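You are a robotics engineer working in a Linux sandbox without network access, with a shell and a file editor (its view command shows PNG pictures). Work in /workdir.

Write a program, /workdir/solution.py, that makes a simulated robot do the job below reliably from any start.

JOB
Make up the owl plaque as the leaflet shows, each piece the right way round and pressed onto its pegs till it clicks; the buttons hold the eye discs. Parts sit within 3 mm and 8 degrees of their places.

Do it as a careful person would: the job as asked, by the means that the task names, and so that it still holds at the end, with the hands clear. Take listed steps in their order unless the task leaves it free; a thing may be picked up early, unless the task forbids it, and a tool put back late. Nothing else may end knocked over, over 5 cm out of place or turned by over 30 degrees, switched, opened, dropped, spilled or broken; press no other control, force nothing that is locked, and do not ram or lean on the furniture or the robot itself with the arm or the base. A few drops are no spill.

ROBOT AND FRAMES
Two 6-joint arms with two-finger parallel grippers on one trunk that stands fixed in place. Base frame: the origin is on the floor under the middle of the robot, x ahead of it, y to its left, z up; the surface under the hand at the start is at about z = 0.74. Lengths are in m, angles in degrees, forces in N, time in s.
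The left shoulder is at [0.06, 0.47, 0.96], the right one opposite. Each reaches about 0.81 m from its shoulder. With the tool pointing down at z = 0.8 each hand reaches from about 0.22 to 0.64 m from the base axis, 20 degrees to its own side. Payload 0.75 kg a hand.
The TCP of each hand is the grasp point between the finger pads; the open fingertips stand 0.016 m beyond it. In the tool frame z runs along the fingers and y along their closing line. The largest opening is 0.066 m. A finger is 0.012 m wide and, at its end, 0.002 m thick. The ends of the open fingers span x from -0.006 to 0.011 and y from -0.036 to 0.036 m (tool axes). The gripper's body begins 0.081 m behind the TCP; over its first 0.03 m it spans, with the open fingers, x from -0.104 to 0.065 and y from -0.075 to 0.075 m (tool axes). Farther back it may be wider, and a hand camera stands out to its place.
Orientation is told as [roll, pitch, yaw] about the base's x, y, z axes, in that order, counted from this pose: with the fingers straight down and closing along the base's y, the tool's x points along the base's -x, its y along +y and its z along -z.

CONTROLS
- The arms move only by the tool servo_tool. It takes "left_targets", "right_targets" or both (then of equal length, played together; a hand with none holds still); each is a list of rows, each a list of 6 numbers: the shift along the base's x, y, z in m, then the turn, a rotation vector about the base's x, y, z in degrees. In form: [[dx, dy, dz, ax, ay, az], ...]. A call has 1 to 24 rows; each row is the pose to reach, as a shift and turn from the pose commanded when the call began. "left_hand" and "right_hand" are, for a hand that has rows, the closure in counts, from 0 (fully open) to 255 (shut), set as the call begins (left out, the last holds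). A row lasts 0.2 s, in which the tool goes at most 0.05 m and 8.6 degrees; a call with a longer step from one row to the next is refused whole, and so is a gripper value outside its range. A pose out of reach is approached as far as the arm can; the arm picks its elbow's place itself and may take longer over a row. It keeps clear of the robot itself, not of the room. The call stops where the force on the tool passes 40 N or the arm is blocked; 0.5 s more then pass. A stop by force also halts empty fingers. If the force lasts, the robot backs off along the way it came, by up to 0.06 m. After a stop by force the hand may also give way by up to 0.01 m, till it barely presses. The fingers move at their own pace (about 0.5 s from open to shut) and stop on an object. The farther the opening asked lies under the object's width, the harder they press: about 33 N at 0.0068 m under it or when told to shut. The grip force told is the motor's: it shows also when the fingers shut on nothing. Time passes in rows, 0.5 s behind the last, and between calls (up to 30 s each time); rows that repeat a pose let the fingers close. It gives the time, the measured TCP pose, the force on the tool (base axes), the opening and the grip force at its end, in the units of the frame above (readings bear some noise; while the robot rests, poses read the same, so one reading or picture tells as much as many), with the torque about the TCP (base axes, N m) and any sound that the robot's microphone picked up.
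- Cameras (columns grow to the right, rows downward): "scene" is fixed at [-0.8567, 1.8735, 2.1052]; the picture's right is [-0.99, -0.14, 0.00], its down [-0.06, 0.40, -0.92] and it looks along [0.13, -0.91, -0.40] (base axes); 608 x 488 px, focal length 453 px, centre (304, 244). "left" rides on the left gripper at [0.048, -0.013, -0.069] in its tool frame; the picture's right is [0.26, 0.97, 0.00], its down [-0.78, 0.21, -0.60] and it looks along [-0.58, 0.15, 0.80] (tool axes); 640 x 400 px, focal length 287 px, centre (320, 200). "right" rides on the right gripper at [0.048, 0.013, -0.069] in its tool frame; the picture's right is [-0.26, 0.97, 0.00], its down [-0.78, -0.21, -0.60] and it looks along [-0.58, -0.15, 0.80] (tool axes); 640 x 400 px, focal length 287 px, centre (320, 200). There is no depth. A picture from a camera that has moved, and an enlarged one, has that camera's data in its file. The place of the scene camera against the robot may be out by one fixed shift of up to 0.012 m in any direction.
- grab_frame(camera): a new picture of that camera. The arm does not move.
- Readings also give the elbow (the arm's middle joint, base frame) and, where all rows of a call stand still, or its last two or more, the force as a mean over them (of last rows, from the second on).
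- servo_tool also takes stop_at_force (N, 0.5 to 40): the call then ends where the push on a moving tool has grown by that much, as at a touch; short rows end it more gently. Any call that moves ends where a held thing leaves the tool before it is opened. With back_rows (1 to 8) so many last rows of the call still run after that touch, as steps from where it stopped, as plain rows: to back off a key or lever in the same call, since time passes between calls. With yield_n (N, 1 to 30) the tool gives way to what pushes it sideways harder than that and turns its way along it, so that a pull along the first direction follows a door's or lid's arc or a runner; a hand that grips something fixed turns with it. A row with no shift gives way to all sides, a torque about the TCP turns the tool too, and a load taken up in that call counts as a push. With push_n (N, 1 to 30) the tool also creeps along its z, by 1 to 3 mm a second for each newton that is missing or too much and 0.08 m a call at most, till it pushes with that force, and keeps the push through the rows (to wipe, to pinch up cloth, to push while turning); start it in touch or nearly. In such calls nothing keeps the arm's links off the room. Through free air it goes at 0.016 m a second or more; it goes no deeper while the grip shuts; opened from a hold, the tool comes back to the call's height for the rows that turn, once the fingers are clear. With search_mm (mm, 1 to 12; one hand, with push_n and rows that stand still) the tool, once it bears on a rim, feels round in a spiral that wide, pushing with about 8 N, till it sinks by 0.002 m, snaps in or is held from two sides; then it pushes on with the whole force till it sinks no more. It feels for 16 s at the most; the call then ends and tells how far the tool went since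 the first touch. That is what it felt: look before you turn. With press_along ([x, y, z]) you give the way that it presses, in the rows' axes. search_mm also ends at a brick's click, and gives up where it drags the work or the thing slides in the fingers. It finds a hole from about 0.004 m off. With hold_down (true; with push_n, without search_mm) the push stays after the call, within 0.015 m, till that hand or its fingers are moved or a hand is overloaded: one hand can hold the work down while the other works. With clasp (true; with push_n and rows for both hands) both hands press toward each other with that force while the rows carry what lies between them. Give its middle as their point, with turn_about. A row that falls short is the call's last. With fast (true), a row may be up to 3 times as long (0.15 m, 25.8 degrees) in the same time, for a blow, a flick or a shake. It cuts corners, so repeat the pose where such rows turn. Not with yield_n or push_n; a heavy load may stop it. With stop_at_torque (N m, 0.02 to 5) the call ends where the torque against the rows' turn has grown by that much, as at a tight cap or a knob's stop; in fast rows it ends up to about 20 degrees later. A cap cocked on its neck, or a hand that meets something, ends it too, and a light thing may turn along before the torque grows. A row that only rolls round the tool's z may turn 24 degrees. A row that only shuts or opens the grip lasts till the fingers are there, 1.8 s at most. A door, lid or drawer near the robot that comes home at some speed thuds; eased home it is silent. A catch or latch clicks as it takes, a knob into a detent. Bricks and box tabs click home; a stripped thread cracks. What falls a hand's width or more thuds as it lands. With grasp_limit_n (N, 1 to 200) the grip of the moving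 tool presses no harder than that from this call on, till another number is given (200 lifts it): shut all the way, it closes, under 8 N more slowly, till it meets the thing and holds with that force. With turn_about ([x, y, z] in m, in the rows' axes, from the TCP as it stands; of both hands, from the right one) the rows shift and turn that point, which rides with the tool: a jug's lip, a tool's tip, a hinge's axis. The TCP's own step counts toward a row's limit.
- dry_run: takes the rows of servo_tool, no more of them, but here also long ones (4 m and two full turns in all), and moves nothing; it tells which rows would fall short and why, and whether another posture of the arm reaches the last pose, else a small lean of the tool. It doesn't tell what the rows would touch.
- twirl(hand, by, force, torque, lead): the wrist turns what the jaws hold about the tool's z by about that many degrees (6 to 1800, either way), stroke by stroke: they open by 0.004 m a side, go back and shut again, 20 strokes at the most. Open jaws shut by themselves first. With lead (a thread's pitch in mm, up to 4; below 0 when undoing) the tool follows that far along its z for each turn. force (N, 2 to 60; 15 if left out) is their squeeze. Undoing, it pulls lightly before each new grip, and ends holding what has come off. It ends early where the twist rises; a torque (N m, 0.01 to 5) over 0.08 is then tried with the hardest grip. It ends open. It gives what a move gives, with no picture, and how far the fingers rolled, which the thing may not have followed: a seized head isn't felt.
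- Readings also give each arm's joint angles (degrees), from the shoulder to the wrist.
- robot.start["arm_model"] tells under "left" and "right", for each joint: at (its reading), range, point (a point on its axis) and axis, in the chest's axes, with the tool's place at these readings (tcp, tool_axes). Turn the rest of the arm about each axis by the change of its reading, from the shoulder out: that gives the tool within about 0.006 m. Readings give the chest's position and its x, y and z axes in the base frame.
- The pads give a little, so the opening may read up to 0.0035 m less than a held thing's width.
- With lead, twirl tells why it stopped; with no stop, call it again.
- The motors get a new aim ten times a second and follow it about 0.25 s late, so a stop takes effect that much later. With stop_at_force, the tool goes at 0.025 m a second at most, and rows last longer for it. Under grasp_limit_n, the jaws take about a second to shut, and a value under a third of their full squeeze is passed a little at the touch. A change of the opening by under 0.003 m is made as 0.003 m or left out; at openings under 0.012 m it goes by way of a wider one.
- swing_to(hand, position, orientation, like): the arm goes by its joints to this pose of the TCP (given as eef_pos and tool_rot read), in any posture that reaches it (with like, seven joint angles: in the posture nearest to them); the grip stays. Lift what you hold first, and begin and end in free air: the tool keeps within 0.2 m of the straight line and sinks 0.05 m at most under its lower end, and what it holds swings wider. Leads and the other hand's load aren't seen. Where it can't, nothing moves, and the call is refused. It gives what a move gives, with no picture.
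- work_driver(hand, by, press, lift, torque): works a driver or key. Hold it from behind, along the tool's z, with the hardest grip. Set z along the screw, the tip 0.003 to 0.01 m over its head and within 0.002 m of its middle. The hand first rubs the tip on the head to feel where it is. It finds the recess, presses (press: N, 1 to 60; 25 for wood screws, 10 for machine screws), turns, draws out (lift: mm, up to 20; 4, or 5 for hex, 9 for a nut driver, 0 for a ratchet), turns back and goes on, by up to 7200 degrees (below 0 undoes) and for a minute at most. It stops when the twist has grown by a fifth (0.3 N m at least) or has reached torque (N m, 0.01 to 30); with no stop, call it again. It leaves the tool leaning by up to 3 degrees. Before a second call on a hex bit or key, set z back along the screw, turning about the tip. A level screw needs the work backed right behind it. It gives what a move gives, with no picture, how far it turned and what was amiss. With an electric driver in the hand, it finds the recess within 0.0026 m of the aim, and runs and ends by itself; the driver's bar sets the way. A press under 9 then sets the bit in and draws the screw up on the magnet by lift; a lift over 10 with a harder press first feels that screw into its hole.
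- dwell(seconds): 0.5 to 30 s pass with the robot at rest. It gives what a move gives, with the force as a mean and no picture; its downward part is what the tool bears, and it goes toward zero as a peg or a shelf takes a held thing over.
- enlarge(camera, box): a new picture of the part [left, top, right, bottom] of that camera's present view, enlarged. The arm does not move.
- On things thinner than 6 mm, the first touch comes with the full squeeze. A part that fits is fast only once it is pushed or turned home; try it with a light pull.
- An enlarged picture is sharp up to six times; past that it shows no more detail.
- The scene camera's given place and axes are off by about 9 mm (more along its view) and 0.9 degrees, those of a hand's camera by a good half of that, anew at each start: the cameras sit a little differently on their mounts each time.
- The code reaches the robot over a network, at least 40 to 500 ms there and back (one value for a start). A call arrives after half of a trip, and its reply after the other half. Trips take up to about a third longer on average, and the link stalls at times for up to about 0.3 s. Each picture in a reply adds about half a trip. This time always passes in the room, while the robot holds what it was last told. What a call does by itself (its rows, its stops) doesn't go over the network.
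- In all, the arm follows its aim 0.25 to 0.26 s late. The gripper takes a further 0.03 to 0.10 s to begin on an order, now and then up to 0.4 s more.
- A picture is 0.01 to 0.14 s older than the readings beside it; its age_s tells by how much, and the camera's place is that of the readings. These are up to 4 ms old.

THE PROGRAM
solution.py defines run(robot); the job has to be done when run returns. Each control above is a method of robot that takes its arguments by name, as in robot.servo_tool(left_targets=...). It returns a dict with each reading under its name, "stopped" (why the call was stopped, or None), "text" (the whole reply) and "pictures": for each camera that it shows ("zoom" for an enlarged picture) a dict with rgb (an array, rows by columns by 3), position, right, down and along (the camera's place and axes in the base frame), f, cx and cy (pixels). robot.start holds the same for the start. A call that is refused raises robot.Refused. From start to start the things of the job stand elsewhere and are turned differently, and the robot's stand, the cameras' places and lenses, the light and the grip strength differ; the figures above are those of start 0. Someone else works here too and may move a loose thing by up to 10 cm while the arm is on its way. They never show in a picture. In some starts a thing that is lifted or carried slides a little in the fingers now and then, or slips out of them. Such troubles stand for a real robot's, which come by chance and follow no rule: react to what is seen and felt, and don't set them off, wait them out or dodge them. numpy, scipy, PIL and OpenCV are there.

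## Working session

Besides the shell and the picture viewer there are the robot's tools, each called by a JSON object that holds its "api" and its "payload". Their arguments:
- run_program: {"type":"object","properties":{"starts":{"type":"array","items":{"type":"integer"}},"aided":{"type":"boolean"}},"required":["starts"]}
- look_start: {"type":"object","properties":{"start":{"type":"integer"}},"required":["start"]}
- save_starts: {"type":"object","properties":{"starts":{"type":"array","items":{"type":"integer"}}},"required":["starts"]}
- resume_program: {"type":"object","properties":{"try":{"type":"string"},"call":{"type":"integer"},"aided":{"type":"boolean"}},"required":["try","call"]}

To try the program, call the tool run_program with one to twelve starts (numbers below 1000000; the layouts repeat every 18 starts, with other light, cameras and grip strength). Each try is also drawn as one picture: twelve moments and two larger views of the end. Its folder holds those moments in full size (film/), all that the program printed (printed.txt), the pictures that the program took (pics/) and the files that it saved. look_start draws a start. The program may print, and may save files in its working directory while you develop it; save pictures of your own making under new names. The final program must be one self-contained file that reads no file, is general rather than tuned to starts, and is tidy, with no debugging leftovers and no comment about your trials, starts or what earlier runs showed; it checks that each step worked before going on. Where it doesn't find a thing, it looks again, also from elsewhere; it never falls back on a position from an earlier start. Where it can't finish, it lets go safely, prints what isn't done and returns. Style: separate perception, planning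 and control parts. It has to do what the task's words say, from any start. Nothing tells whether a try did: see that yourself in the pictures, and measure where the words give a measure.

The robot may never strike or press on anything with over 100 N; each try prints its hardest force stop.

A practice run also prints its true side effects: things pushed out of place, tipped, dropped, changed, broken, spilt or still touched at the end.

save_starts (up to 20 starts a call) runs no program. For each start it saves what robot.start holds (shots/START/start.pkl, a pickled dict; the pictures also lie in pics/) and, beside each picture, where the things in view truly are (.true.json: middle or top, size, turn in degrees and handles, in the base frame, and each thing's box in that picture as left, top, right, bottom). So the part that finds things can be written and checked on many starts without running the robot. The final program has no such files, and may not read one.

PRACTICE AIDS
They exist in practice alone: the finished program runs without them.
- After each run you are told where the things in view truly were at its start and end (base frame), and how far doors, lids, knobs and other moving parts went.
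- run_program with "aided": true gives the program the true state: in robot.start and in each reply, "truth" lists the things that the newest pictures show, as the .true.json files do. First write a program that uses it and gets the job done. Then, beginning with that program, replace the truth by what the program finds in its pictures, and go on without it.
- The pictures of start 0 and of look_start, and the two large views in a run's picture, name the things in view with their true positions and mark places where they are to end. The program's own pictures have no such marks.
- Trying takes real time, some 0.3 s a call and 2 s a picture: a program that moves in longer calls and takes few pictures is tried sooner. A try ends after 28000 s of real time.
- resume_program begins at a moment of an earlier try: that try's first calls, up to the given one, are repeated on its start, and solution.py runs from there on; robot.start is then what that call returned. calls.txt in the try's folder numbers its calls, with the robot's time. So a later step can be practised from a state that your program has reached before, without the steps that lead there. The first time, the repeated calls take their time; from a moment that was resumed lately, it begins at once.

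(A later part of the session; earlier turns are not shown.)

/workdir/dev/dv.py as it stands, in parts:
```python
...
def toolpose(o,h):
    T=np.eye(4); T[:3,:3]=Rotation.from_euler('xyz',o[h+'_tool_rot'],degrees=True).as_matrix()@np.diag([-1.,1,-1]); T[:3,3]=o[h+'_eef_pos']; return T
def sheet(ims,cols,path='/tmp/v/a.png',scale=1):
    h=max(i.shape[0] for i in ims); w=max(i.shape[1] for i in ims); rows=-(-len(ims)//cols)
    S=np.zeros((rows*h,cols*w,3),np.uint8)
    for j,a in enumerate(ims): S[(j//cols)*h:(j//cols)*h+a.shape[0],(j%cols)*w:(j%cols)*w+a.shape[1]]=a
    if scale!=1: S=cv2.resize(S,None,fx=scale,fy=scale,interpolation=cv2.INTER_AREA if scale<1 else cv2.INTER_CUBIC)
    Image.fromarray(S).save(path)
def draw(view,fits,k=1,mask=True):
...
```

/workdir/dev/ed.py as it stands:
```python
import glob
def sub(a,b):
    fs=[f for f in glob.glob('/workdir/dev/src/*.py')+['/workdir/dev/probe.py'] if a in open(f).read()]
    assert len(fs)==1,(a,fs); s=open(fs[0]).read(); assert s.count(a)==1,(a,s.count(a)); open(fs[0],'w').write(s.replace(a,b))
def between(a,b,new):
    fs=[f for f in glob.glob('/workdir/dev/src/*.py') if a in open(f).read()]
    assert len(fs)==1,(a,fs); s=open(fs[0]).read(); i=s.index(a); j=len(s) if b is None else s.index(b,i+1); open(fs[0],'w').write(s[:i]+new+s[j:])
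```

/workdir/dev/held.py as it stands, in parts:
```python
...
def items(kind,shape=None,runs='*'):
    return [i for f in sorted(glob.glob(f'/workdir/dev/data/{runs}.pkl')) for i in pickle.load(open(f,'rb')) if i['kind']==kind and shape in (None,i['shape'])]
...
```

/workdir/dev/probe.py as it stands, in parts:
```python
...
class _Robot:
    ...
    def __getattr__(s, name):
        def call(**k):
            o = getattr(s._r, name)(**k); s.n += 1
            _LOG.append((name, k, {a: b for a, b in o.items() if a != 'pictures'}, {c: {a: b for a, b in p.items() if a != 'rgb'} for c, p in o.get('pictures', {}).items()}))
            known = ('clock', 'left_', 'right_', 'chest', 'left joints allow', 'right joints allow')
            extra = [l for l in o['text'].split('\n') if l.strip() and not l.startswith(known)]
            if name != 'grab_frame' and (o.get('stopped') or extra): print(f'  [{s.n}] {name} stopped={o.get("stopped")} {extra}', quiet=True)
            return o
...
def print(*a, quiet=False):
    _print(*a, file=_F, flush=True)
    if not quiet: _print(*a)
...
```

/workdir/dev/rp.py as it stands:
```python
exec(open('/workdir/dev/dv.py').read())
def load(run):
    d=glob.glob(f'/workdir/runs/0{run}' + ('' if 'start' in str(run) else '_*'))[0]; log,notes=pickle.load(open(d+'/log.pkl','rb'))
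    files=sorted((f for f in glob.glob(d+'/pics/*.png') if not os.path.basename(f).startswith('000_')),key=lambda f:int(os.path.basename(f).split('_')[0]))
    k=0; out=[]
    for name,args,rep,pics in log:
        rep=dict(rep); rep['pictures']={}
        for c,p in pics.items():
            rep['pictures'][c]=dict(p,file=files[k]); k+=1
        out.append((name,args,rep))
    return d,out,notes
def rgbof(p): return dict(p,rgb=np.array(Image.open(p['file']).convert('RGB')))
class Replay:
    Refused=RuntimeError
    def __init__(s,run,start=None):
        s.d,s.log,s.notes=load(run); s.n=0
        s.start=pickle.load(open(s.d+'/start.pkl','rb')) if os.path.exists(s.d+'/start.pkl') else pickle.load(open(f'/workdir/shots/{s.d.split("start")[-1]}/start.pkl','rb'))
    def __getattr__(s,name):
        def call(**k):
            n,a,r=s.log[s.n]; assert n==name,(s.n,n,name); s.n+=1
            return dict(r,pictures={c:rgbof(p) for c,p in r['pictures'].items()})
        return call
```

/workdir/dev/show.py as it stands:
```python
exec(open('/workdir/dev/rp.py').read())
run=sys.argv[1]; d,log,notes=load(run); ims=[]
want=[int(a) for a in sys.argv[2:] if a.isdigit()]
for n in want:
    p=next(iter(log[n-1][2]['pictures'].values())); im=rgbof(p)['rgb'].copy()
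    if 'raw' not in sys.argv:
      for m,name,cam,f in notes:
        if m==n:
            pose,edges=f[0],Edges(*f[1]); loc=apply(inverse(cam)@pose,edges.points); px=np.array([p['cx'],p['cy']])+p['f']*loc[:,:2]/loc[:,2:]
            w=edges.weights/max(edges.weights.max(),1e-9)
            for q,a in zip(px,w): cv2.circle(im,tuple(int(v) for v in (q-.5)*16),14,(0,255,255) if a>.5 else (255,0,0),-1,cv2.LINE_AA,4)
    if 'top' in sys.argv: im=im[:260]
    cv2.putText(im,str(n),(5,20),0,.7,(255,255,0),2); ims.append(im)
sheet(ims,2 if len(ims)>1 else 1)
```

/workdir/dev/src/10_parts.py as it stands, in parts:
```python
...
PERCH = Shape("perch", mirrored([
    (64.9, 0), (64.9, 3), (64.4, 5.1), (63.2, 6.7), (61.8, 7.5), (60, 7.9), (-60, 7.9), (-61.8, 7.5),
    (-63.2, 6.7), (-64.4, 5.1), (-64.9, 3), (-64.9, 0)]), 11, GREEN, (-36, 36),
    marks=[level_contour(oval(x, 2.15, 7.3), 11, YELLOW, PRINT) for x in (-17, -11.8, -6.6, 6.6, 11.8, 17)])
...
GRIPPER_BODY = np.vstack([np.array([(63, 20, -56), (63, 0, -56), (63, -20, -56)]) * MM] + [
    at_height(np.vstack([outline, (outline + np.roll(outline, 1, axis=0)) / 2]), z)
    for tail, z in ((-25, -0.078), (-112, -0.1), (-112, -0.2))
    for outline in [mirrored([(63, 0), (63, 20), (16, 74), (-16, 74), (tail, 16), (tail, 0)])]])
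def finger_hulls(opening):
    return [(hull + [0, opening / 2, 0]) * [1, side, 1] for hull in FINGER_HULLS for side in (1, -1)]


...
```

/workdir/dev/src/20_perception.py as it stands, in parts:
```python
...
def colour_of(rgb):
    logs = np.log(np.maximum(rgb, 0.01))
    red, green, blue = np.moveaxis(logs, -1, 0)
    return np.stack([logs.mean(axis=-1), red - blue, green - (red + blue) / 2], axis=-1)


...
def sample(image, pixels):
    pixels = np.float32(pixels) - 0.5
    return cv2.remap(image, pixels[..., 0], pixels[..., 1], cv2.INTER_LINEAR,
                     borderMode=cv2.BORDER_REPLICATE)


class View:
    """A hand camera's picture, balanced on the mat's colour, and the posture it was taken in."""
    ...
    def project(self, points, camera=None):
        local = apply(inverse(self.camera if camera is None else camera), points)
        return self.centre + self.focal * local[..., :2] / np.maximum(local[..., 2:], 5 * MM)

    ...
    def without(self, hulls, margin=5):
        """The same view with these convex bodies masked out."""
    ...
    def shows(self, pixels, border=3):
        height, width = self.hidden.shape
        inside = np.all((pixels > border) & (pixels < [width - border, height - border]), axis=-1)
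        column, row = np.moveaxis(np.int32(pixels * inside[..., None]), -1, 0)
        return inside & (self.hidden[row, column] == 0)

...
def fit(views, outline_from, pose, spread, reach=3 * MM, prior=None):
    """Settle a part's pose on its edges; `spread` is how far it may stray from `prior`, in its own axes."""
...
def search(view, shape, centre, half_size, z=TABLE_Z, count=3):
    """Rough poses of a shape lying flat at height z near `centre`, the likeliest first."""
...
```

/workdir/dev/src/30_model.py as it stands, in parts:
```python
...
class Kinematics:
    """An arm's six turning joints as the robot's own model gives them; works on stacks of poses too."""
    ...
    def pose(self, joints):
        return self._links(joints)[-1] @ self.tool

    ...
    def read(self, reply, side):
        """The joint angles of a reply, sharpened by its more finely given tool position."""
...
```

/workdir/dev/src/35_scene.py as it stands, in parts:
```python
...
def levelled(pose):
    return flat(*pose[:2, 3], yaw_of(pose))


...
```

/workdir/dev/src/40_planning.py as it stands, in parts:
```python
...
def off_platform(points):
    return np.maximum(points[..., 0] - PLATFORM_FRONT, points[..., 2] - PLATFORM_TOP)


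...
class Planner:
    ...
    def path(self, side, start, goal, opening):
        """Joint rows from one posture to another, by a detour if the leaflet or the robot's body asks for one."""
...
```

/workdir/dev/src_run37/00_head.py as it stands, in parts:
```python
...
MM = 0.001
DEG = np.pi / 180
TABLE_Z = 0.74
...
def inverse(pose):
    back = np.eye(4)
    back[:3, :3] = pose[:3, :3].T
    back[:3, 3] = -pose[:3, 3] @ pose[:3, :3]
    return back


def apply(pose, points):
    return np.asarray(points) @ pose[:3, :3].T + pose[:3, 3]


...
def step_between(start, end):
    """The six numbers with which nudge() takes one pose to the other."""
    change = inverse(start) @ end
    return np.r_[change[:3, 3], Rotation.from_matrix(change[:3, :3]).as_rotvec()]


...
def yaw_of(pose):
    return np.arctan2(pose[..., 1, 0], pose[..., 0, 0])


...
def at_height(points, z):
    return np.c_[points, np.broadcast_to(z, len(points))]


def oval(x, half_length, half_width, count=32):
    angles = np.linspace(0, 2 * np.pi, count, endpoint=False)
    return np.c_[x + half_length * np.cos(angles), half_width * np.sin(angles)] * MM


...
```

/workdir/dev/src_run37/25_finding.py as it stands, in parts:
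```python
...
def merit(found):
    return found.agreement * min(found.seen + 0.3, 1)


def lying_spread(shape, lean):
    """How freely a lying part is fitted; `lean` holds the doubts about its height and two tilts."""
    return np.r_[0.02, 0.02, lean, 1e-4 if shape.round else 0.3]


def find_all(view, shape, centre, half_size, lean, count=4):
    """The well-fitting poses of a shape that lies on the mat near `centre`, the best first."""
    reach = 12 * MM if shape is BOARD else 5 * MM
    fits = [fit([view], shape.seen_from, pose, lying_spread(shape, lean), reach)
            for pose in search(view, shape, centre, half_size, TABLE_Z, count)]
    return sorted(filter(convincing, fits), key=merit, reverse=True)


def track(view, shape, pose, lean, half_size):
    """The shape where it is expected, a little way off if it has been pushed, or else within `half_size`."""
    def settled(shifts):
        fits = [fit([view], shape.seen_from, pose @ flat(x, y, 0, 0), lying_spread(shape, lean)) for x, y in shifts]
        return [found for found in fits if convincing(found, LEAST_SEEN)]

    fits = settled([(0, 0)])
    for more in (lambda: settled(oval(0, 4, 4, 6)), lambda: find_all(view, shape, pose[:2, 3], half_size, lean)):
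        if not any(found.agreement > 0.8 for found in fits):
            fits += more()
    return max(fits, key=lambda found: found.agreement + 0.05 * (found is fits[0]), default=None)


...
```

```bash
cd /workdir; cp -r dev/src dev/src_run40; f=runs/040_start17/log.txt; awk '/=== MOVE beak/{p=1} p{print} /=== MOVE wing/{exit}' $f | grep -v "board True\| grip " | sed 's/\[\[.*\]\]//' | cut -c1-165 | head -70; echo; for s in 17 54; do awk '/forced DRAG|cost .* DRAG/{print; k=0; p=1} p&&/piece /{k++; if(k==3){print; p=0}}' runs/040_start$s/log.txt | sed 's/\[\[.*\]\]//; s/0.7400 //g; s/ tilt 0.0//g' | cut -c1-120; done
```

```text
[281] === MOVE beak left tilt 0 rock 0.0 cost 0.12  clock 356.6
[281] === MOVE forced DRAG beak left 0.0 (0.4323 0.3026 0.7400 yaw -59.2 tilt 0.0) (0.4173 0.2766 0.7400 yaw -59.2 tilt 0.0)
  [282] servo_tool stopped=None ['stops so far: 1, the hardest at 40 N']
  [283] servo_tool stopped=None ['stops so far: 1, the hardest at 40 N']
[284] piece beak (0.4339 0.3056 0.7400 yaw -58.9 tilt 0.0)   seen 1.00 agr 0.80 tipz 61.7
  [285] servo_tool stopped=None ['stops so far: 1, the hardest at 40 N']
  [286] servo_tool stopped=None ['stops so far: 1, the hardest at 40 N']
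  [287] servo_tool stopped=None ['stops so far: 1, the hardest at 40 N']
  [288] servo_tool stopped=None ['stops so far: 1, the hardest at 40 N']
[289] piece beak (0.4330 0.3063 0.7400 yaw -59.1 tilt 0.0)   seen 1.00 agr 0.64 tipz 21.8
  [290] servo_tool stopped=None ['stops so far: 1, the hardest at 40 N']
  [291] servo_tool stopped=None ['stops so far: 1, the hardest at 40 N']
  [292] servo_tool stopped=None ['stops so far: 1, the hardest at 40 N']
  [293] servo_tool stopped=None ['stops so far: 1, the hardest at 40 N']
  [294] servo_tool stopped=None ['stops so far: 1, the hardest at 40 N']
  [295] servo_tool stopped=None ['stops so far: 1, the hardest at 40 N']
[296] piece beak (0.4265 0.2876 0.7400 yaw -58.4 tilt 0.0)   seen 1.00 agr 0.85 tipz 58.4
[296] === MOVE beak left tilt 0 rock 0.0 cost 0.11  clock None
  [297] servo_tool stopped=None ['stops so far: 1, the hardest at 40 N']
  [298] servo_tool stopped=None ['stops so far: 1, the hardest at 40 N']
[299] piece beak (0.4274 0.2881 0.7400 yaw -58.7 tilt 0.0)   seen 1.00 agr 0.90 tipz 47.5
  [300] servo_tool stopped=None ['stops so far: 1, the hardest at 40 N']
  [301] servo_tool stopped=None ['stops so far: 1, the hardest at 40 N']
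  [302] servo_tool stopped=None ['stops so far: 1, the hardest at 40 N']
  [303] servo_tool stopped=None ['stops so far: 1, the hardest at 40 N']
[304] piece beak (0.4270 0.2888 0.7400 yaw -58.8 tilt 0.0)   seen 1.00 agr 0.92 tipz 16.5
  [305] servo_tool stopped=None ['stops so far: 1, the hardest at 40 N']
[306] piece beak (0.4271 0.2889 0.7400 yaw -59.0 tilt 0.0)   seen 1.00 agr 0.69 tipz 3.3
  [307] servo_tool stopped=None ['stops so far: 1, the hardest at 40 N']
  [308] servo_tool stopped=None ['stops so far: 1, the hardest at 40 N']
  [309] servo_tool stopped=None ['stops so far: 1, the hardest at 40 N']
[310] held False [0. 0. 0. 0. 0. 0.] slid
Trying again: the beak does not sit in the fingers as it should.
  [311] servo_tool stopped=None ['stops so far: 1, the hardest at 40 N']
  [312] swing_to stopped=None ['stops so far: 1, the hardest at 40 N']
  [313] servo_tool stopped=None ['stops so far: 1, the hardest at 40 N']
[314] held True [ 0.06 -0.48 -0.05  0.79  0.74 -0.08] 
  [315] servo_tool stopped=None ['stops so far: 1, the hardest at 40 N']
  [316] servo_tool stopped=None ['stops so far: 1, the hardest at 40 N']
  [317] servo_tool stopped=None ['stops so far: 1, the hardest at 40 N']
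  [318] servo_tool stopped=None ['stops so far: 1, the hardest at 40 N']
[318] sink to 2.2 off [-1.19 -0.52 -2.18  0.19  0.24  0.  ] F [-3.1  3.4  6.3]
  [319] servo_tool stopped=None ['stops so far: 1, the hardest at 40 N']
  [320] servo_tool stopped=None ['stops so far: 1, the hardest at 40 N']
[320] === MOVE beak left tilt 0 rock 0.0 cost 0.15  clock 404.0
  [321] servo_tool stopped=None ['stops so far: 1, the hardest at 40 N']
  [322] servo_tool stopped=None ['stops so far: 1, the hardest at 40 N']
[323] piece beak (0.3805 0.1399 0.7400 yaw 0.4 tilt 0.0)   seen 1.00 agr 0.99 tipz 48.8
  [324] servo_tool stopped=None ['stops so far: 1, the hardest at 40 N']
[325] piece beak (0.3808 0.1401 0.7400 yaw 0.4 tilt 0.0)   seen 1.00 agr 1.00 tipz 16.6
  [326] servo_tool stopped=None ['stops so far: 1, the hardest at 40 N']
[327] piece beak (0.3808 0.1400 0.7400 yaw 0.4 tilt 0.0)   seen 1.00 agr 0.99 tipz 2.1
  [328] servo_tool stopped=None ['stops so far: 1, the hardest at 40 N']
  [329] servo_tool stopped=None ['stops so far: 1, the hardest at 40 N']
  [330] servo_tool stopped=None ['stops so far: 1, the hardest at 40 N']
[331] held False [0. 0. 0. 0. 0. 0.] slid
Trying again: the beak does not sit in the fingers as it should.
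  [332] servo_tool stopped=None ['stops so far: 1, the hardest at 40 N']
  [333] swing_to stopped=None ['stops so far: 1, the hardest at 40 N']
  [334] servo_tool stopped=None ['stops so far: 1, the hardest at 40 N']
[335] held True [ 0.19  0.1   0.04 -0.02  0.03  0.27] 
  [336] servo_tool stopped=None ['stops so far: 1, the hardest at 40 N']
  [337] servo_tool stopped=None ['stops so far: 1, the hardest at 40 N']
  [338] servo_tool stopped=None ['stops so far: 1, the hardest at 40 N']
  [339] servo_tool stopped=None ['stops so far: 1, the hardest at 40 N']
[339] sink to 1.4 off [ 1.06 -0.29 -1.36 -0.26 -0.    0.28] F [-7.4  6.2  5.2]
  [340] servo_tool stopped=None ['stops so far: 1, the hardest at 40 N']
  [341] servo_tool stopped=None ['stops so far: 1, the hardest at 40 N']
[341] === MOVE beak left tilt -8 rock 0.0 cost 0.25  clock 428.4
  [342] servo_tool stopped=None ['stops so far: 1, the hardest at 40 N']

[32] === MOVE forced DRAG perch right 0.0 (0.4226 -0.1187 yaw -14.9) (0.4486 -0.1337 yaw -14.9)
[50] piece perch (0.4208 -0.1190 yaw -14.7)   seen 0.44 agr 0.80 tipz 57.1
[229] === MOVE forced DRAG belly left 0.0 (0.3449 0.2379 yaw 58.6) (0.3599 0.2639 yaw 58.6)
[242] piece belly (0.3659 0.2564 yaw 57.7)   seen 0.89 agr 0.95 tipz 60.5
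[281] === MOVE forced DRAG beak left 0.0 (0.4323 0.3026 yaw -59.2) (0.4173 0.2766 yaw -59.2)
[296] piece beak (0.4265 0.2876 yaw -58.4)   seen 1.00 agr 0.85 tipz 58.4
[454] === MOVE forced DRAG wing right 24.0 (0.2249 -0.1725 yaw 37.2) (0.2549 -0.1725 yaw 37.2)
[467] piece wing (0.2507 -0.1675 yaw 36.0)   seen 0.79 agr 0.99 tipz 62.0
[537] === MOVE forced DRAG eye disc right 0.0 (0.5006 -0.3211 yaw 0.0) (0.4856 -0.3471 yaw 0.0)
[551] piece eye disc (0.4948 -0.3358 yaw 0.0)  [] seen 0.92 agr 0.70 tipz 58.3
[679] === MOVE forced DRAG eye button left -24.0 (0.1933 0.0167 yaw -180.0) (0.2233 0.0167 yaw -180.0)
[700] piece eye button (0.2155 0.0109 yaw -0.0)   seen 0.80 agr 0.98 tipz 59.0
[59] === MOVE forced DRAG perch right 0.0 (0.2519 -0.1959 yaw 97.6) (0.2779 -0.1809 yaw 97.6)
[73] piece perch (0.2750 -0.1697 yaw -83.0)   seen 0.65 agr 0.74 tipz 59.9
[161] === MOVE forced DRAG belly left 0.0 (0.3431 0.2035 yaw 6.0) (0.3581 0.2295 yaw 6.0)
[173] piece belly (0.3565 0.2235 yaw 6.5)   seen 0.93 agr 0.97 tipz 60.1
[215] === MOVE beak left tilt 24 rock 0.0 cost 3.95 DRAG (0.2294 0.1727 yaw 36.4) clock None
[227] piece beak (0.2205 0.1694 yaw 36.6)   seen 1.00 agr 1.00 tipz 62.0
[227] === MOVE forced DRAG beak left -8.0 (0.2205 0.1694 yaw 36.6) (0.2355 0.1435 yaw 36.6)
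[239] piece beak (0.2345 0.1430 yaw 35.0)   seen 1.00 agr 1.00 tipz 59.8
[315] === MOVE forced DRAG wing right 0.0 (0.3466 -0.1764 yaw 165.4) (0.3616 -0.2024 yaw 165.4)
[328] piece wing (0.3612 -0.1921 yaw 165.6)   seen 0.83 agr 0.99 tipz 61.5
[517] === MOVE forced DRAG eye disc right 0.0 (0.4322 -0.1153 yaw 40.0) (0.4472 -0.1413 yaw 40.0)
[531] piece eye disc (0.4440 -0.1315 yaw 0.0)  [] seen 0.93 agr 0.98 tipz 55.4
[593] === MOVE forced DRAG eye button right 0.0 (0.3326 -0.1115 yaw 60.0) (0.3066 -0.0965 yaw 60.0)
[606] piece eye button (0.3166 -0.0957 yaw 0.0)   seen 1.00 agr 1.00 tipz 58.8
```

```bash
cd /workdir; sed -i "s/known = ('clock', /known = ('stops so far', 'clock', /" dev/probe.py; f=runs/040_start17/log.txt; grep -v "stops so far: 1, the hardest at 40 N'\]$" $f > /tmp/l.txt; grep -B14 -A3 "Trying again: the left arm was stopped" /tmp/l.txt | sed 's/\[\[.*\]\]//' | cut -c1-150; grep "held False" /tmp/l.txt; python dev/show.py 40_start17 306 310 331 335 raw top
```

```text
[146] === MOVE perch left tilt 16 rock 0.0 cost 1.19  clock 192.9
[148] grip 0.03 -> 0.03 0.1
[151] piece perch (0.2931 -0.0981 0.7400 yaw 89.8 tilt 0.0)   seen 0.61 agr 0.69 tipz 28.4
[153] piece perch (0.2939 -0.0987 0.7400 yaw 89.8 tilt 0.0)   seen 0.64 agr 0.61 tipz 12.9
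[155] piece perch (0.2947 -0.0994 0.7400 yaw 89.9 tilt 0.0)   seen 0.62 agr 0.64 tipz 1.6
[156] grip 0.007 -> 0.015 25.9
[159] held True [ 0.95 -1.64 -0.07  0.22  0.08  0.48] 
[159] board True (0.3548 0.0442 0.7400 yaw -15.0 tilt 0.0) seen 0.10 agr 0.84 tipz 56.6
[161] held True [ 0.33 -1.68 -0.09  0.2   0.15 -0.65] 
[161] board True (0.3547 0.0442 0.7400 yaw -14.9 tilt 0.0) seen 0.05 agr 0.90 tipz 24.1
[167] sink to 16.3 off [ -1.61   2.31 -16.29   0.57   0.19  -0.52] F [-6.1 13.6 30.9]
[170] held True [ 0.53 -1.63 -0.09  0.2   0.23 -1.3 ] 
[170] board True (0.3551 0.0443 0.7400 yaw -14.3 tilt 0.0) seen 0.05 agr 0.81 tipz 23.8
  [176] servo_tool stopped=stopped in row 1 (left hand): the force on the tool passed its limit at 40 N (the readings are from after the stop); the co
Trying again: the left arm was stopped: stopped in row 1 (left hand): the force on the tool passed its limit at 40 N (the readings are from after the 
[180] held True [-1.82  0.34 -0.02  0.15 -0.19 -0.07] 
[180] board False (0.3551 0.0443 0.7400 yaw -14.3 tilt 0.0)  tipz 45.8
[184] sink to 1.0 off [-0.23  0.29 -1.   -0.2  -0.04  0.08] F [-0.6  2.4  5.1]
[310] held False [0. 0. 0. 0. 0. 0.] slid
[331] held False [0. 0. 0. 0. 0. 0.] slid
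[361] held False [-0.23 -0.86  1.03  2.15  3.83 -2.36] 
```

View /tmp/v/a.png

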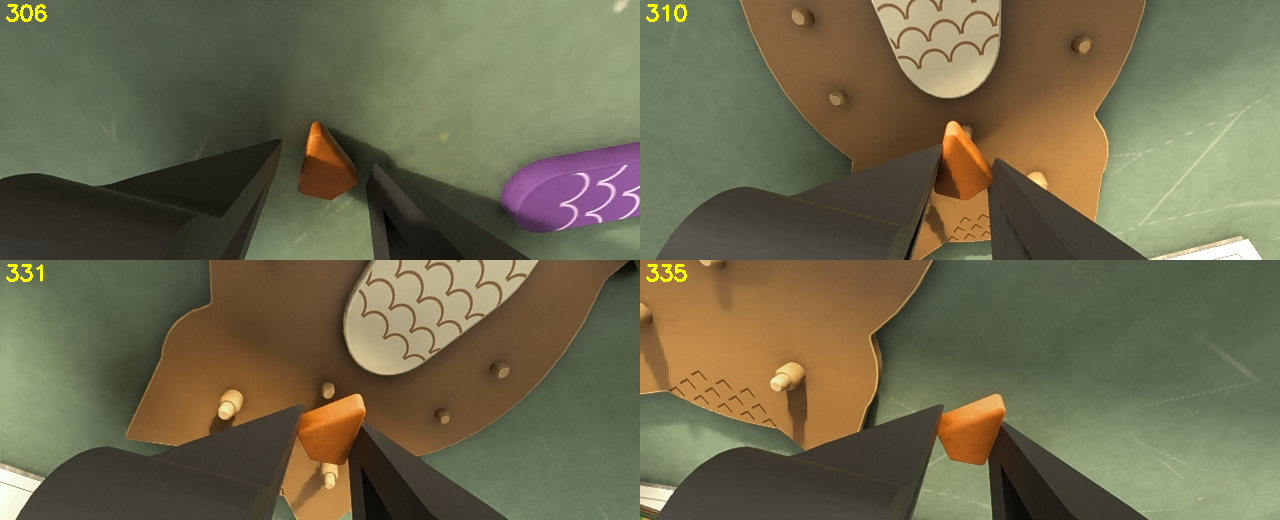

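```bash
cd /workdir; python dev/show.py 40_start17 161 170 raw; python - <<'EOF'
exec(open('/workdir/dev/rp.py').read())
d,log,notes=load('40_start17'); st=pickle.load(open(d+'/start.pkl','rb')); arm=Kinematics(st,'left')
for n in range(160,178):
    name,a,r=log[n-1]
    if name=='servo_tool':
        T=toolpose(r,'left'); P=np.vstack([GRIPPER_BODY]+finger_hulls(0.015)); o=off_platform(apply(T,P))
        print(n,np.round(np.array(a['left_targets'])[-1]*[1e3,1e3,1e3,1,1,1],1),np.round(np.array(r['left_eef_pos'])*1e3,1),r['left_tool_rot'],r['left_contact_force'],r['left_torque'],'room %.0f'%(o.min()*1e3))
print(r['left_joint angles'],r['left_elbow'])
for n in (161,170,177):
    for t in log[n-1][2].get('truth') or []:
        if 'perch' in t['name'] or 'board' in t['name']: print(n,t['name'],t['centre'],t['yaw'],t['foot_top_z'])
EOF
```

```text
160 [ -8.9   7.2 -43.2   2.    1.2  -1.6] [263.7  86.4 775.6] [-0.5, 13.5, 69.2] [1.1, -1.8, 4.1] [0.13, 0.11, -0.07] room 17
162 [ 0.   0.8 -4.9  0.3 -0.   1.3] [263.9  85.3 774.7] [-0.6, 13.6, 69.9] [-1.6, 3.5, 15.7] [0.2, 0.14, -0.17] room 17
163 [-0.3  0.6 -2.3  0.2  0.2  0.6] [264.2  84.6 774.6] [-0.7, 13.6, 70.5] [-1.8, 5.4, 18.0] [0.08, 0.21, -0.04] room 16
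164 [-1.   0.3 -2.   0.1  0.3 -0. ] [264.3  84.1 774.6] [-0.7, 13.8, 70.8] [-1.2, 6.1, 20.9] [0.22, 0.08, -0.14] room 16
165 [-0.7  2.  -2.3  0.5  0.1 -0.3] [264.3  84.1 774.8] [-0.6, 13.8, 70.9] [-3.2, 6.5, 20.8] [-0.31, -0.11, 0.13] room 17
166 [ 0.2  0.2 -4.1  0.1 -0.1  0. ] [264.5  83.9 774.7] [-0.7, 13.7, 70.8] [-7.7, 14.0, 28.0] [-0.15, -0.15, 0.04] room 17
167 [-0.5 -0.4 -1.8 -0.1  0.2  0.2] [264.8  83.7 774.7] [-0.7, 13.8, 71.0] [-6.1, 13.6, 30.9] [0.1, 0.19, -0.04] room 17
168 [-0.   1.   7.7  0.3 -0.  -0.2] [264.7  83.5 774.6] [-0.7, 13.6, 71.0] [-2.3, 4.6, 16.4] [-0.34, -0.15, 0.1] room 17
169 [ 3.7 -2.6 11.2 -1.1 -0.7  0.1] [263.8  85.1 774.7] [-0.4, 13.2, 70.5] [0.2, -1.0, 2.8] [-0.28, -0.17, 0.08] room 16
171 [ -3.9   1.5 -15.3   1.1   0.6   1.4] [264.2  84.5 774.7] [-0.4, 13.3, 71.4] [-2.9, 7.8, 25.0] [0.12, 0.13, -0.13] room 16
172 [ 0.2 -0.7 -1.5 -0.2  0.   0.5] [264.8  83.3 774.5] [-0.6, 13.4, 72.0] [-5.3, 10.2, 27.4] [0.17, 0.13, -0.17] room 16
173 [-0.1  0.3 -1.3  0.1 -0.  -0.3] [265.   82.7 774.5] [-0.7, 13.5, 72.2] [-6.2, 11.6, 30.6] [0.2, 0.1, -0.15] room 16
174 [-0.3  0.5 -1.1  0.1  0.  -0.2] [265.5  81.6 774.4] [-0.8, 13.8, 72.3] [-3.2, 9.0, 30.2] [0.17, 0.09, -0.05] room 17
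175 [-0.   1.2 -2.9  0.3 -0.1 -0.4] [265.7  81.3 774.4] [-0.9, 13.9, 72.3] [-6.4, 12.0, 34.7] [0.08, 0.24, -0.01] room 17
176 [-0.1  0.  -2.  -0.   0.  -0. ] [264.5  81.8 765.8] [-0.6, 13.7, 72.4] [-0.1, -0.7, 0.2] [-0.18, -0.13, 0.06] room 16
177 [ 2.7 -3.7 35.1 -0.2 -0.6  0.3] [265.   82.9 791.7] [-0.1, 12.7, 72.5] [0.0, 0.7, -6.3] [-0.2, -0.11, 0.06] room 25
[57.7, 28.1, 0.0, 106.3, 15.8, 38.3, 118.4] [0.1638, 0.306, 1.1959]
161 owl back board [0.358, 0.049, 0.753] -104.0 [0.74, 0.766]
161 owl perch [0.268, 0.099, 0.762] 74.0 [0.756, 0.767]
170 owl back board [0.358, 0.049, 0.753] -104.0 [0.74, 0.766]
170 owl perch [0.268, 0.099, 0.762] 75.0 [0.756, 0.767]
177 owl back board [0.361, 0.047, 0.753] -102.0 [0.74, 0.766]
177 owl perch [0.268, 0.096, 0.788] 78.0 [0.782, 0.794]
```

View /tmp/v/a.png

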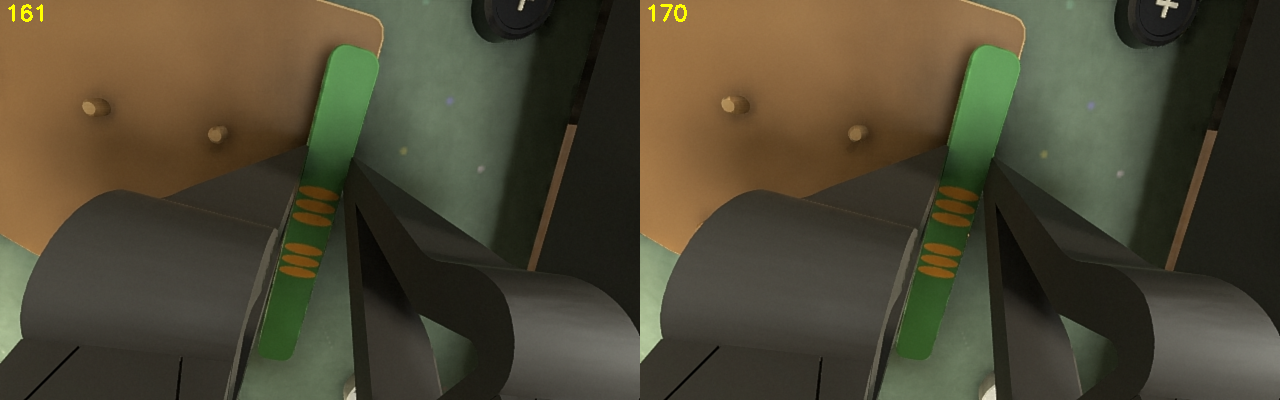

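```bash
cd /workdir; awk '{print} /^\[161\] board/{exit}' /tmp/l.txt | grep -E "board|piece|MOVE|sink|Trying" | sed 's/\[\[.*\]\]//; s/0.7400 //g; s/ tilt 0.0//g; s/ off .*//' | cut -c1-100 | awk '/sink/{printf "%s ", $4; next} {print}' | grep -v "board True.*seen 0.0" | head -44; python dev/show.py 40_start17 151 155
```

```text
[4] board True (0.3352 0.0400 yaw -18.5) seen 0.56 agr 0.97 tipz 238.2
[6] board False (0.3352 0.0400 yaw -18.5)  tipz 222.3
[8] board True (0.3502 0.0430 yaw -14.8) seen 0.96 agr 0.96 tipz 267.6
[11] board False (0.3502 0.0430 yaw -14.8)  tipz 237.1
[13] board False (0.3502 0.0430 yaw -14.8)  tipz 224.1
[15] board True (0.3493 0.0422 yaw -14.9) seen 0.59 agr 0.97 tipz 262.2
[17] board True (0.3493 0.0419 yaw -14.8) seen 0.47 agr 0.96 tipz 83.6
[19] board True (0.3486 0.0412 yaw -14.9) seen 0.54 agr 0.94 tipz 61.5
[24] board True (0.3484 0.0415 yaw -15.0) seen 0.67 agr 0.97 tipz 131.4
[27] board True (0.3490 0.0411 yaw -15.0) seen 0.64 agr 0.93 tipz 83.8
[30] board True (0.3493 0.0409 yaw -15.0) seen 0.55 agr 0.95 tipz 101.7
[32] board True (0.3489 0.0411 yaw -15.0) seen 0.61 agr 0.96 tipz 64.5
[32] === MOVE perch right tilt -8 rock 0.0 cost 1.84  clock None
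[32] === MOVE forced DRAG perch right 0.0 (0.4226 -0.1187 yaw -14.9) (0.4486 -0.1337 yaw -14.9)
[37] piece perch (0.4213 -0.1182 yaw -14.5)  [] seen 0.65 agr 0.88 tipz 50.8
[42] piece perch (0.4210 -0.1184 yaw -14.6)   seen 0.86 agr 0.88 tipz 21.6
[50] piece perch (0.4208 -0.1190 yaw -14.7)   seen 0.44 agr 0.80 tipz 57.1
Trying again: the perch has not come along.
[53] === MOVE perch right tilt -8 rock 0.0 cost 1.76  clock 106.0
[55] piece perch (0.4189 -0.1195 yaw 165.2)   seen 0.56 agr 0.79 tipz 50.2
[60] piece perch (0.4186 -0.1193 yaw 165.3)   seen 0.57 agr 0.79 tipz 14.1
[64] piece perch (0.4185 -0.1189 yaw 165.4)   seen 0.57 agr 0.78 tipz 2.7
[68] board True (0.3488 0.0401 yaw -15.0) seen 0.27 agr 0.99 tipz 52.9
[70] board True (0.3488 0.0403 yaw -14.9) seen 0.15 agr 0.94 tipz 25.2
11.5 [81] board True (0.3492 0.0421 yaw -14.9) seen 0.14 agr 0.96 tipz 22.1
11.5 [91] board True (0.3496 0.0425 yaw -14.8) seen 0.25 agr 0.98 tipz 49.2
[93] board True (0.3496 0.0425 yaw -14.8) seen 0.17 agr 0.93 tipz 31.3
11.6 [101] board True (0.3502 0.0446 yaw -15.2) seen 0.14 agr 0.96 tipz 21.9
11.4 [109] board True (0.3503 0.0442 yaw -15.0) seen 0.24 agr 0.99 tipz 48.7
[111] board True (0.3503 0.0442 yaw -15.0) seen 0.17 agr 0.92 tipz 31.9
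11.4 [119] board True (0.3510 0.0454 yaw -14.8) seen 0.15 agr 0.97 tipz 21.8
11.3 [128] board True (0.3512 0.0456 yaw -14.6) seen 0.25 agr 0.97 tipz 49.6
[130] board True (0.3513 0.0455 yaw -14.6) seen 0.16 agr 0.93 tipz 29.5
11.6 Trying again: the perch does not go onto its pegs.
[141] board True (0.3503 0.0443 yaw -14.4) seen 0.19 agr 0.94 tipz 55.9
6.3 [146] === MOVE perch left tilt 16 rock 0.0 cost 1.19  clock 192.9
[151] piece perch (0.2931 -0.0981 yaw 89.8)   seen 0.61 agr 0.69 tipz 28.4
[153] piece perch (0.2939 -0.0987 yaw 89.8)   seen 0.64 agr 0.61 tipz 12.9
[155] piece perch (0.2947 -0.0994 yaw 89.9)   seen 0.62 agr 0.64 tipz 1.6
[159] board True (0.3548 0.0442 yaw -15.0) seen 0.10 agr 0.84 tipz 56.6
```

View /tmp/v/a.png

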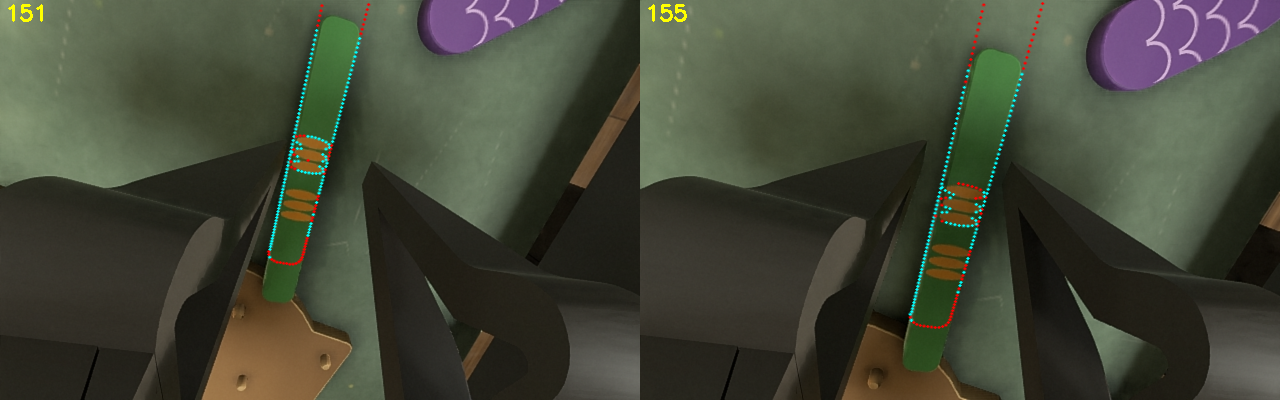

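```bash
cd /workdir; cat > dev/nv.py <<'EOF'
exec(open('/workdir/dev/rp.py').read())
class Cal:
    def __init__(s,cam,mount): s.cam,s.m=cam,mount
    def tool(s,*a): return s.cam@inverse(s.m)
    def mount(s,*a): return s.m
_cache={}
def noted(run,n,which='piece'):
    """the view of call n as the program saw it, and its fit"""
    if run not in _cache:
        d,log,notes=load(run); _cache[run]=log,notes,pickle.load(open(d+'/start.pkl','rb'))
    log,notes,st=_cache[run]; _,_,cam,f=next(x for x in notes if x[0]==n and x[1]==which)
    side,p=next(iter(log[n-1][2]['pictures'].items())); w=next(x[2] for x in log[n-2::-1] if side+'_gripper_width' in x[2])[side+'_gripper_width']
    v=View(rgbof(p),side,None,Cal(cam,Kinematics(st,side).mount),np.float32([140,152,130]))
    return v.without([apply(v.tool,h) for h in finger_hulls(w)],margin=7),f
def fm(T): return f'({T[0,3]:.4f} {T[1,3]:.4f} {T[2,3]:.4f} yaw {yaw_of(T)/DEG:.0f})'
EOF
cat > /tmp/t5.py <<'EOF'
exec(open('/workdir/dev/nv.py').read())
lean=np.array([1.5*MM,.5*DEG,.5*DEG]); ims=[]
for n in (42,50,55,60,64,151,155):
    v,f=noted('40_start17',n); pose=levelled(f[0]); print(n,fm(pose),'logged %.2f %.2f'%f[2:4])
    fs=[fit([v],PERCH.seen_from,pose,lying_spread(PERCH,lean))]+find_all(v,PERCH,pose[:2,3],0.12,lean)
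    for g in fs: print('    ',step_between(pose,g.pose)[[0,1]]/MM,'seen %.2f agr %.2f n %d'%(g.seen,g.agreement,len(g.edges.points)))
    print('     search',[np.round(step_between(pose,s)[[0,1]]/MM).tolist() for s in search(v,PERCH,pose[:2,3],0.12,TABLE_Z,4)])
    if n in(50,55): ims.append(draw(v,fs[:1]))
sheet(ims,2)
EOF
python /tmp/t5.py
```

```text
42 (0.4217 -0.1183 0.7400 yaw -15) logged 0.86 0.88
     [ 0.18 -0.01] seen 0.85 agr 0.88 n 267
     [11.1  -0.13] seen 0.65 agr 0.76 n 203
     [11.09 -0.12] seen 0.65 agr 0.76 n 203
     search [[13.0, 0.0], [13.0, 0.0], [56.0, -2.0], [56.0, -2.0]]
50 (0.4230 -0.1194 0.7400 yaw -15) logged 0.44 0.80
     [ 0.07 -0.02] seen 0.40 agr 0.79 n 126
     [28.91 -0.08] seen 0.53 agr 0.76 n 167
     [28.89 -0.07] seen 0.53 agr 0.76 n 166
     search [[27.0, -1.0], [27.0, -1.0], [73.0, -3.0], [73.0, -3.0]]
55 (0.4199 -0.1181 0.7400 yaw 165) logged 0.56 0.79
     [0.02 0.01] seen 0.56 agr 0.79 n 177
     [-24.34   0.44] seen 0.80 agr 0.76 n 251
     [-24.35   0.43] seen 0.81 agr 0.75 n 254
     search [[-27.0, 1.0], [-27.0, 1.0], [-79.0, 4.0], [-79.0, 4.0]]
60 (0.4182 -0.1189 0.7400 yaw 165) logged 0.57 0.79
     [ 0.01 -0.  ] seen 0.57 agr 0.79 n 180
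     [-23.96   0.28] seen 0.79 agr 0.80 n 249
     [-23.99   0.29] seen 0.80 agr 0.80 n 251
     search [[-27.0, 2.0], [-27.0, 2.0], [-81.0, 3.0], [-81.0, 3.0]]
64 (0.4184 -0.1186 0.7400 yaw 165) logged 0.57 0.78
     [ 0.1  -0.02] seen 0.57 agr 0.78 n 179
     [-24.83   0.75] seen 0.77 agr 0.76 n 243
     [-24.8    0.72] seen 0.77 agr 0.75 n 241
     search [[-24.0, 2.0], [-24.0, 2.0], [-85.0, -0.0], [-85.0, -0.0]]
151 (0.2941 -0.1015 0.7400 yaw 90) logged 0.61 0.69
     [0.39 0.14] seen 0.61 agr 0.63 n 190
     search [[33.0, 3.0], [33.0, 3.0], [83.0, 3.0], [83.0, 3.0]]
155 (0.2945 -0.0999 0.7400 yaw 90) logged 0.62 0.64
     [-0.14 -0.04] seen 0.61 agr 0.66 n 193
     [28.85  0.81] seen 0.76 agr 0.66 n 238
     [28.85  0.81] seen 0.76 agr 0.66 n 239
     [80.02 -0.09] seen 0.41 agr 0.62 n 129
     [79.97 -0.11] seen 0.41 agr 0.62 n 130
     search [[31.0, 0.0], [31.0, 0.0], [88.0, 0.0], [88.0, 0.0]]
```

View /tmp/v/a.png

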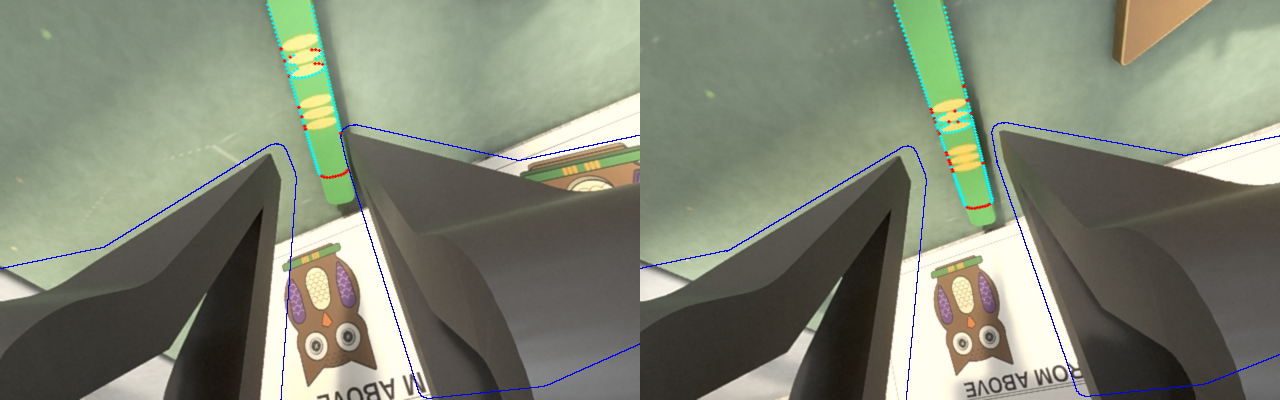

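```bash
cd /workdir; cat > /tmp/e.py <<'EOF'
exec(open('/workdir/dev/ed.py').read())
sub('''    fits = settled([(0, 0)])
''','''    # The perch's long sides also fit where it has been pushed along them.
    fits, sure = settled([(0, 0)]), 0.92 if shape is PERCH else 0.8
''')
sub('''        if not any(found.agreement > 0.8 for found in fits):''','''        if not any(found.agreement > sure for found in fits):''')
sub('''key=lambda found: found.agreement + 0.05 * (found is fits[0]), default=None)''','''key=lambda found: merit(found) * (1.06 if found is fits[0] else 1), default=None)''')
EOF
python /tmp/e.py; cat > /tmp/t6.py <<'EOF'
exec(open('/workdir/dev/nv.py').read())
import re
lean=np.array([1.5*MM,.5*DEG,.5*DEG])
for n in (42,50,55,60,64,155):
    v,f=noted('40_start17',n); pose=levelled(f[0]); g=track(v,PERCH,pose,lean,.12); print(n,step_between(pose,g.pose)[[0,1]]/MM,end='; ')
print()
# colours of the lying beak and of the board round its place, over many starts
for d in sorted(glob.glob('/workdir/runs/03[68]_*')+glob.glob('/workdir/runs/040_*')):
    run=os.path.basename(d)[1:]; L=open(d+'/log.txt').read(); i=L.index('MOVE beak'); j=L.index('THREADED beak'); part=L[i:j]
    ns=[int(x) for x in re.findall(r'\[(\d+)\] piece beak \(',part)][-1:]; ms=[int(x) for x in re.findall(r'\[(\d+)\] board True',part)][-1:]
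    v,f=noted(run,ns[0]); px=v.project(apply(f[0],at_height(oval(2,5,3,12),11*MM)))[None]; a=np.median(colour_of(sample(v.image,px))[0],axis=0)
    v,f=noted(run,ms[0],'board'); px=v.project(apply(f[0],at_height(oval(26,32,32,40),9*MM))); px=px[v.shows(px)][None]; c=colour_of(sample(v.image,px))[0]; c=c[c[:,1]>.4]
    print(run.ljust(11),'beak',a,'board',np.median(c,axis=0),'warmest %.2f'%np.percentile(c[:,1],90)); _cache.clear()
EOF
python /tmp/t6.py; head -c 1500 dev/held.py
```

```text
42 [ 0.18 -0.01]; 50 [28.91 -0.08]; 55 [-24.34   0.44]; 60 [-23.96   0.28]; 64 [-24.83   0.75]; 155 [28.85  0.81]; 
36_start54  beak [-0.52  1.42  0.01] board [-0.62  0.63 -0.1 ] warmest 0.82
36_start60  beak [-0.01  1.17 -0.07] board [-0.96  0.75 -0.07] warmest 0.91
36_start61  beak [-0.56  1.17 -0.08] board [-0.46  0.62 -0.1 ] warmest 0.71
36_start62  beak [-0.16  0.86 -0.08] board [-0.32  0.56 -0.09] warmest 0.59
36_start63  beak [-0.04  0.91 -0.16] board [-0.84  0.78 -0.06] warmest 0.80
36_start64  beak [-0.29  1.27 -0.04] board [-0.2   0.61 -0.1 ] warmest 0.72
36_start65  beak [-0.54  1.08 -0.13] board [-0.46  0.56 -0.1 ] warmest 0.77
36_start66  beak [-0.6   1.25 -0.04] board [-0.57  0.64 -0.1 ] warmest 0.83
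38_start67  beak [-0.8   1.22 -0.06] board [-0.52  0.59 -0.1 ] warmest 0.72
38_start68  beak [-0.1   0.83 -0.17] board [-0.71  0.64 -0.09] warmest 0.70
38_start69  beak [-0.49  1.28 -0.03] board [-0.5   0.63 -0.09] warmest 0.73
38_start70  beak [-0.66  1.19 -0.09] board [-0.56  0.62 -0.1 ] warmest 0.83
38_start71  beak [-0.52  0.99 -0.14] board [-0.46  0.6  -0.09] warmest 0.64
38_start72  beak [ 0.33  0.84 -0.14] board [-0.53  0.59 -0.11] warmest 0.73
38_start73  beak [-0.7   1.25 -0.06] board [-0.43  0.6  -0.1 ] warmest 0.73
38_start74  beak [-0.98  1.21 -0.07] board [-0.63  0.59 -0.09] warmest 0.79
38_start75  beak [-0.6   1.15 -0.11] board [-0.73  0.65 -0.08] warmest 0.75
38_start76  beak [-0.31  1.   -0.13] board [-0.69  0.67 -0.09] warmest 0.95
40_start17  beak [-0.32  1.3  -0.05] board [-0.14  0.78 -0.06] warmest 0.86
40_start54  beak [-0.71  1.47  0.03] board [-0.64  0.66 -0.1 ] warmest 0.82
exec(open('/workdir/dev/dv.py').read())
SH={s.name:s for s in PIECES}
def items(kind,shape=None,runs='*'):
    return [i for f in sorted(glob.glob(f'/workdir/dev/data/{runs}.pkl')) for i in pickle.load(open(f,'rb')) if i['kind']==kind and shape in (None,i['shape'])]
class Frozen(View):
    def __init__(s,it):
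        s.side,s.tool,s.camera,s.focal,s.centre,s.mat=(it[k] for k in ('side','tool','camera','focal','centre','mat'))
        s.raw=np.array(Image.open(it['file']).convert('RGB'))
        s.image=(cv2.GaussianBlur(np.float32(s.raw),(0,0),0.6)+8)/s.mat
        s.hidden=np.unpackbits(it['hidden']).reshape(400,640)
    def refresh(s): return s
def crop(view,fits,centre,half=60,k=3,gain=1.0):
    im=np.clip((view.raw/255.)**.6*255*gain,0,255).astype(np.uint8)
    im[cv2.morphologyEx(view.hidden,cv2.MORPH_GRADIENT,np.ones((2,2)))>0]=(0,0,255)
    c=np.int32(view.project(centre[None])[0]); c=np.clip(c,half,[640-half,400-half]); o=c-half
    im=cv2.resize(im[o[1]:o[1]+2*half,o[0]:o[0]+2*half],None,fx=k,fy=k,interpolation=cv2.INTER_CUBIC)
    for f in fits:
        if len(f.edges.points)==0: continue
        w=f.edges.weights/max(f.edges.weights.max(),1e-9)
        for p,a in zip(view.project(apply(f.pose,f.edges.points))-o,w):
            cv2.circle(im,tuple(int(v) for v in (p*k-.5)*16),20,(0,255,255) if a>.5 else (255,0,0),-1,cv2.LINE_AA,4)
    return im
U=np.array([MM]*3+[DEG]*3)
```

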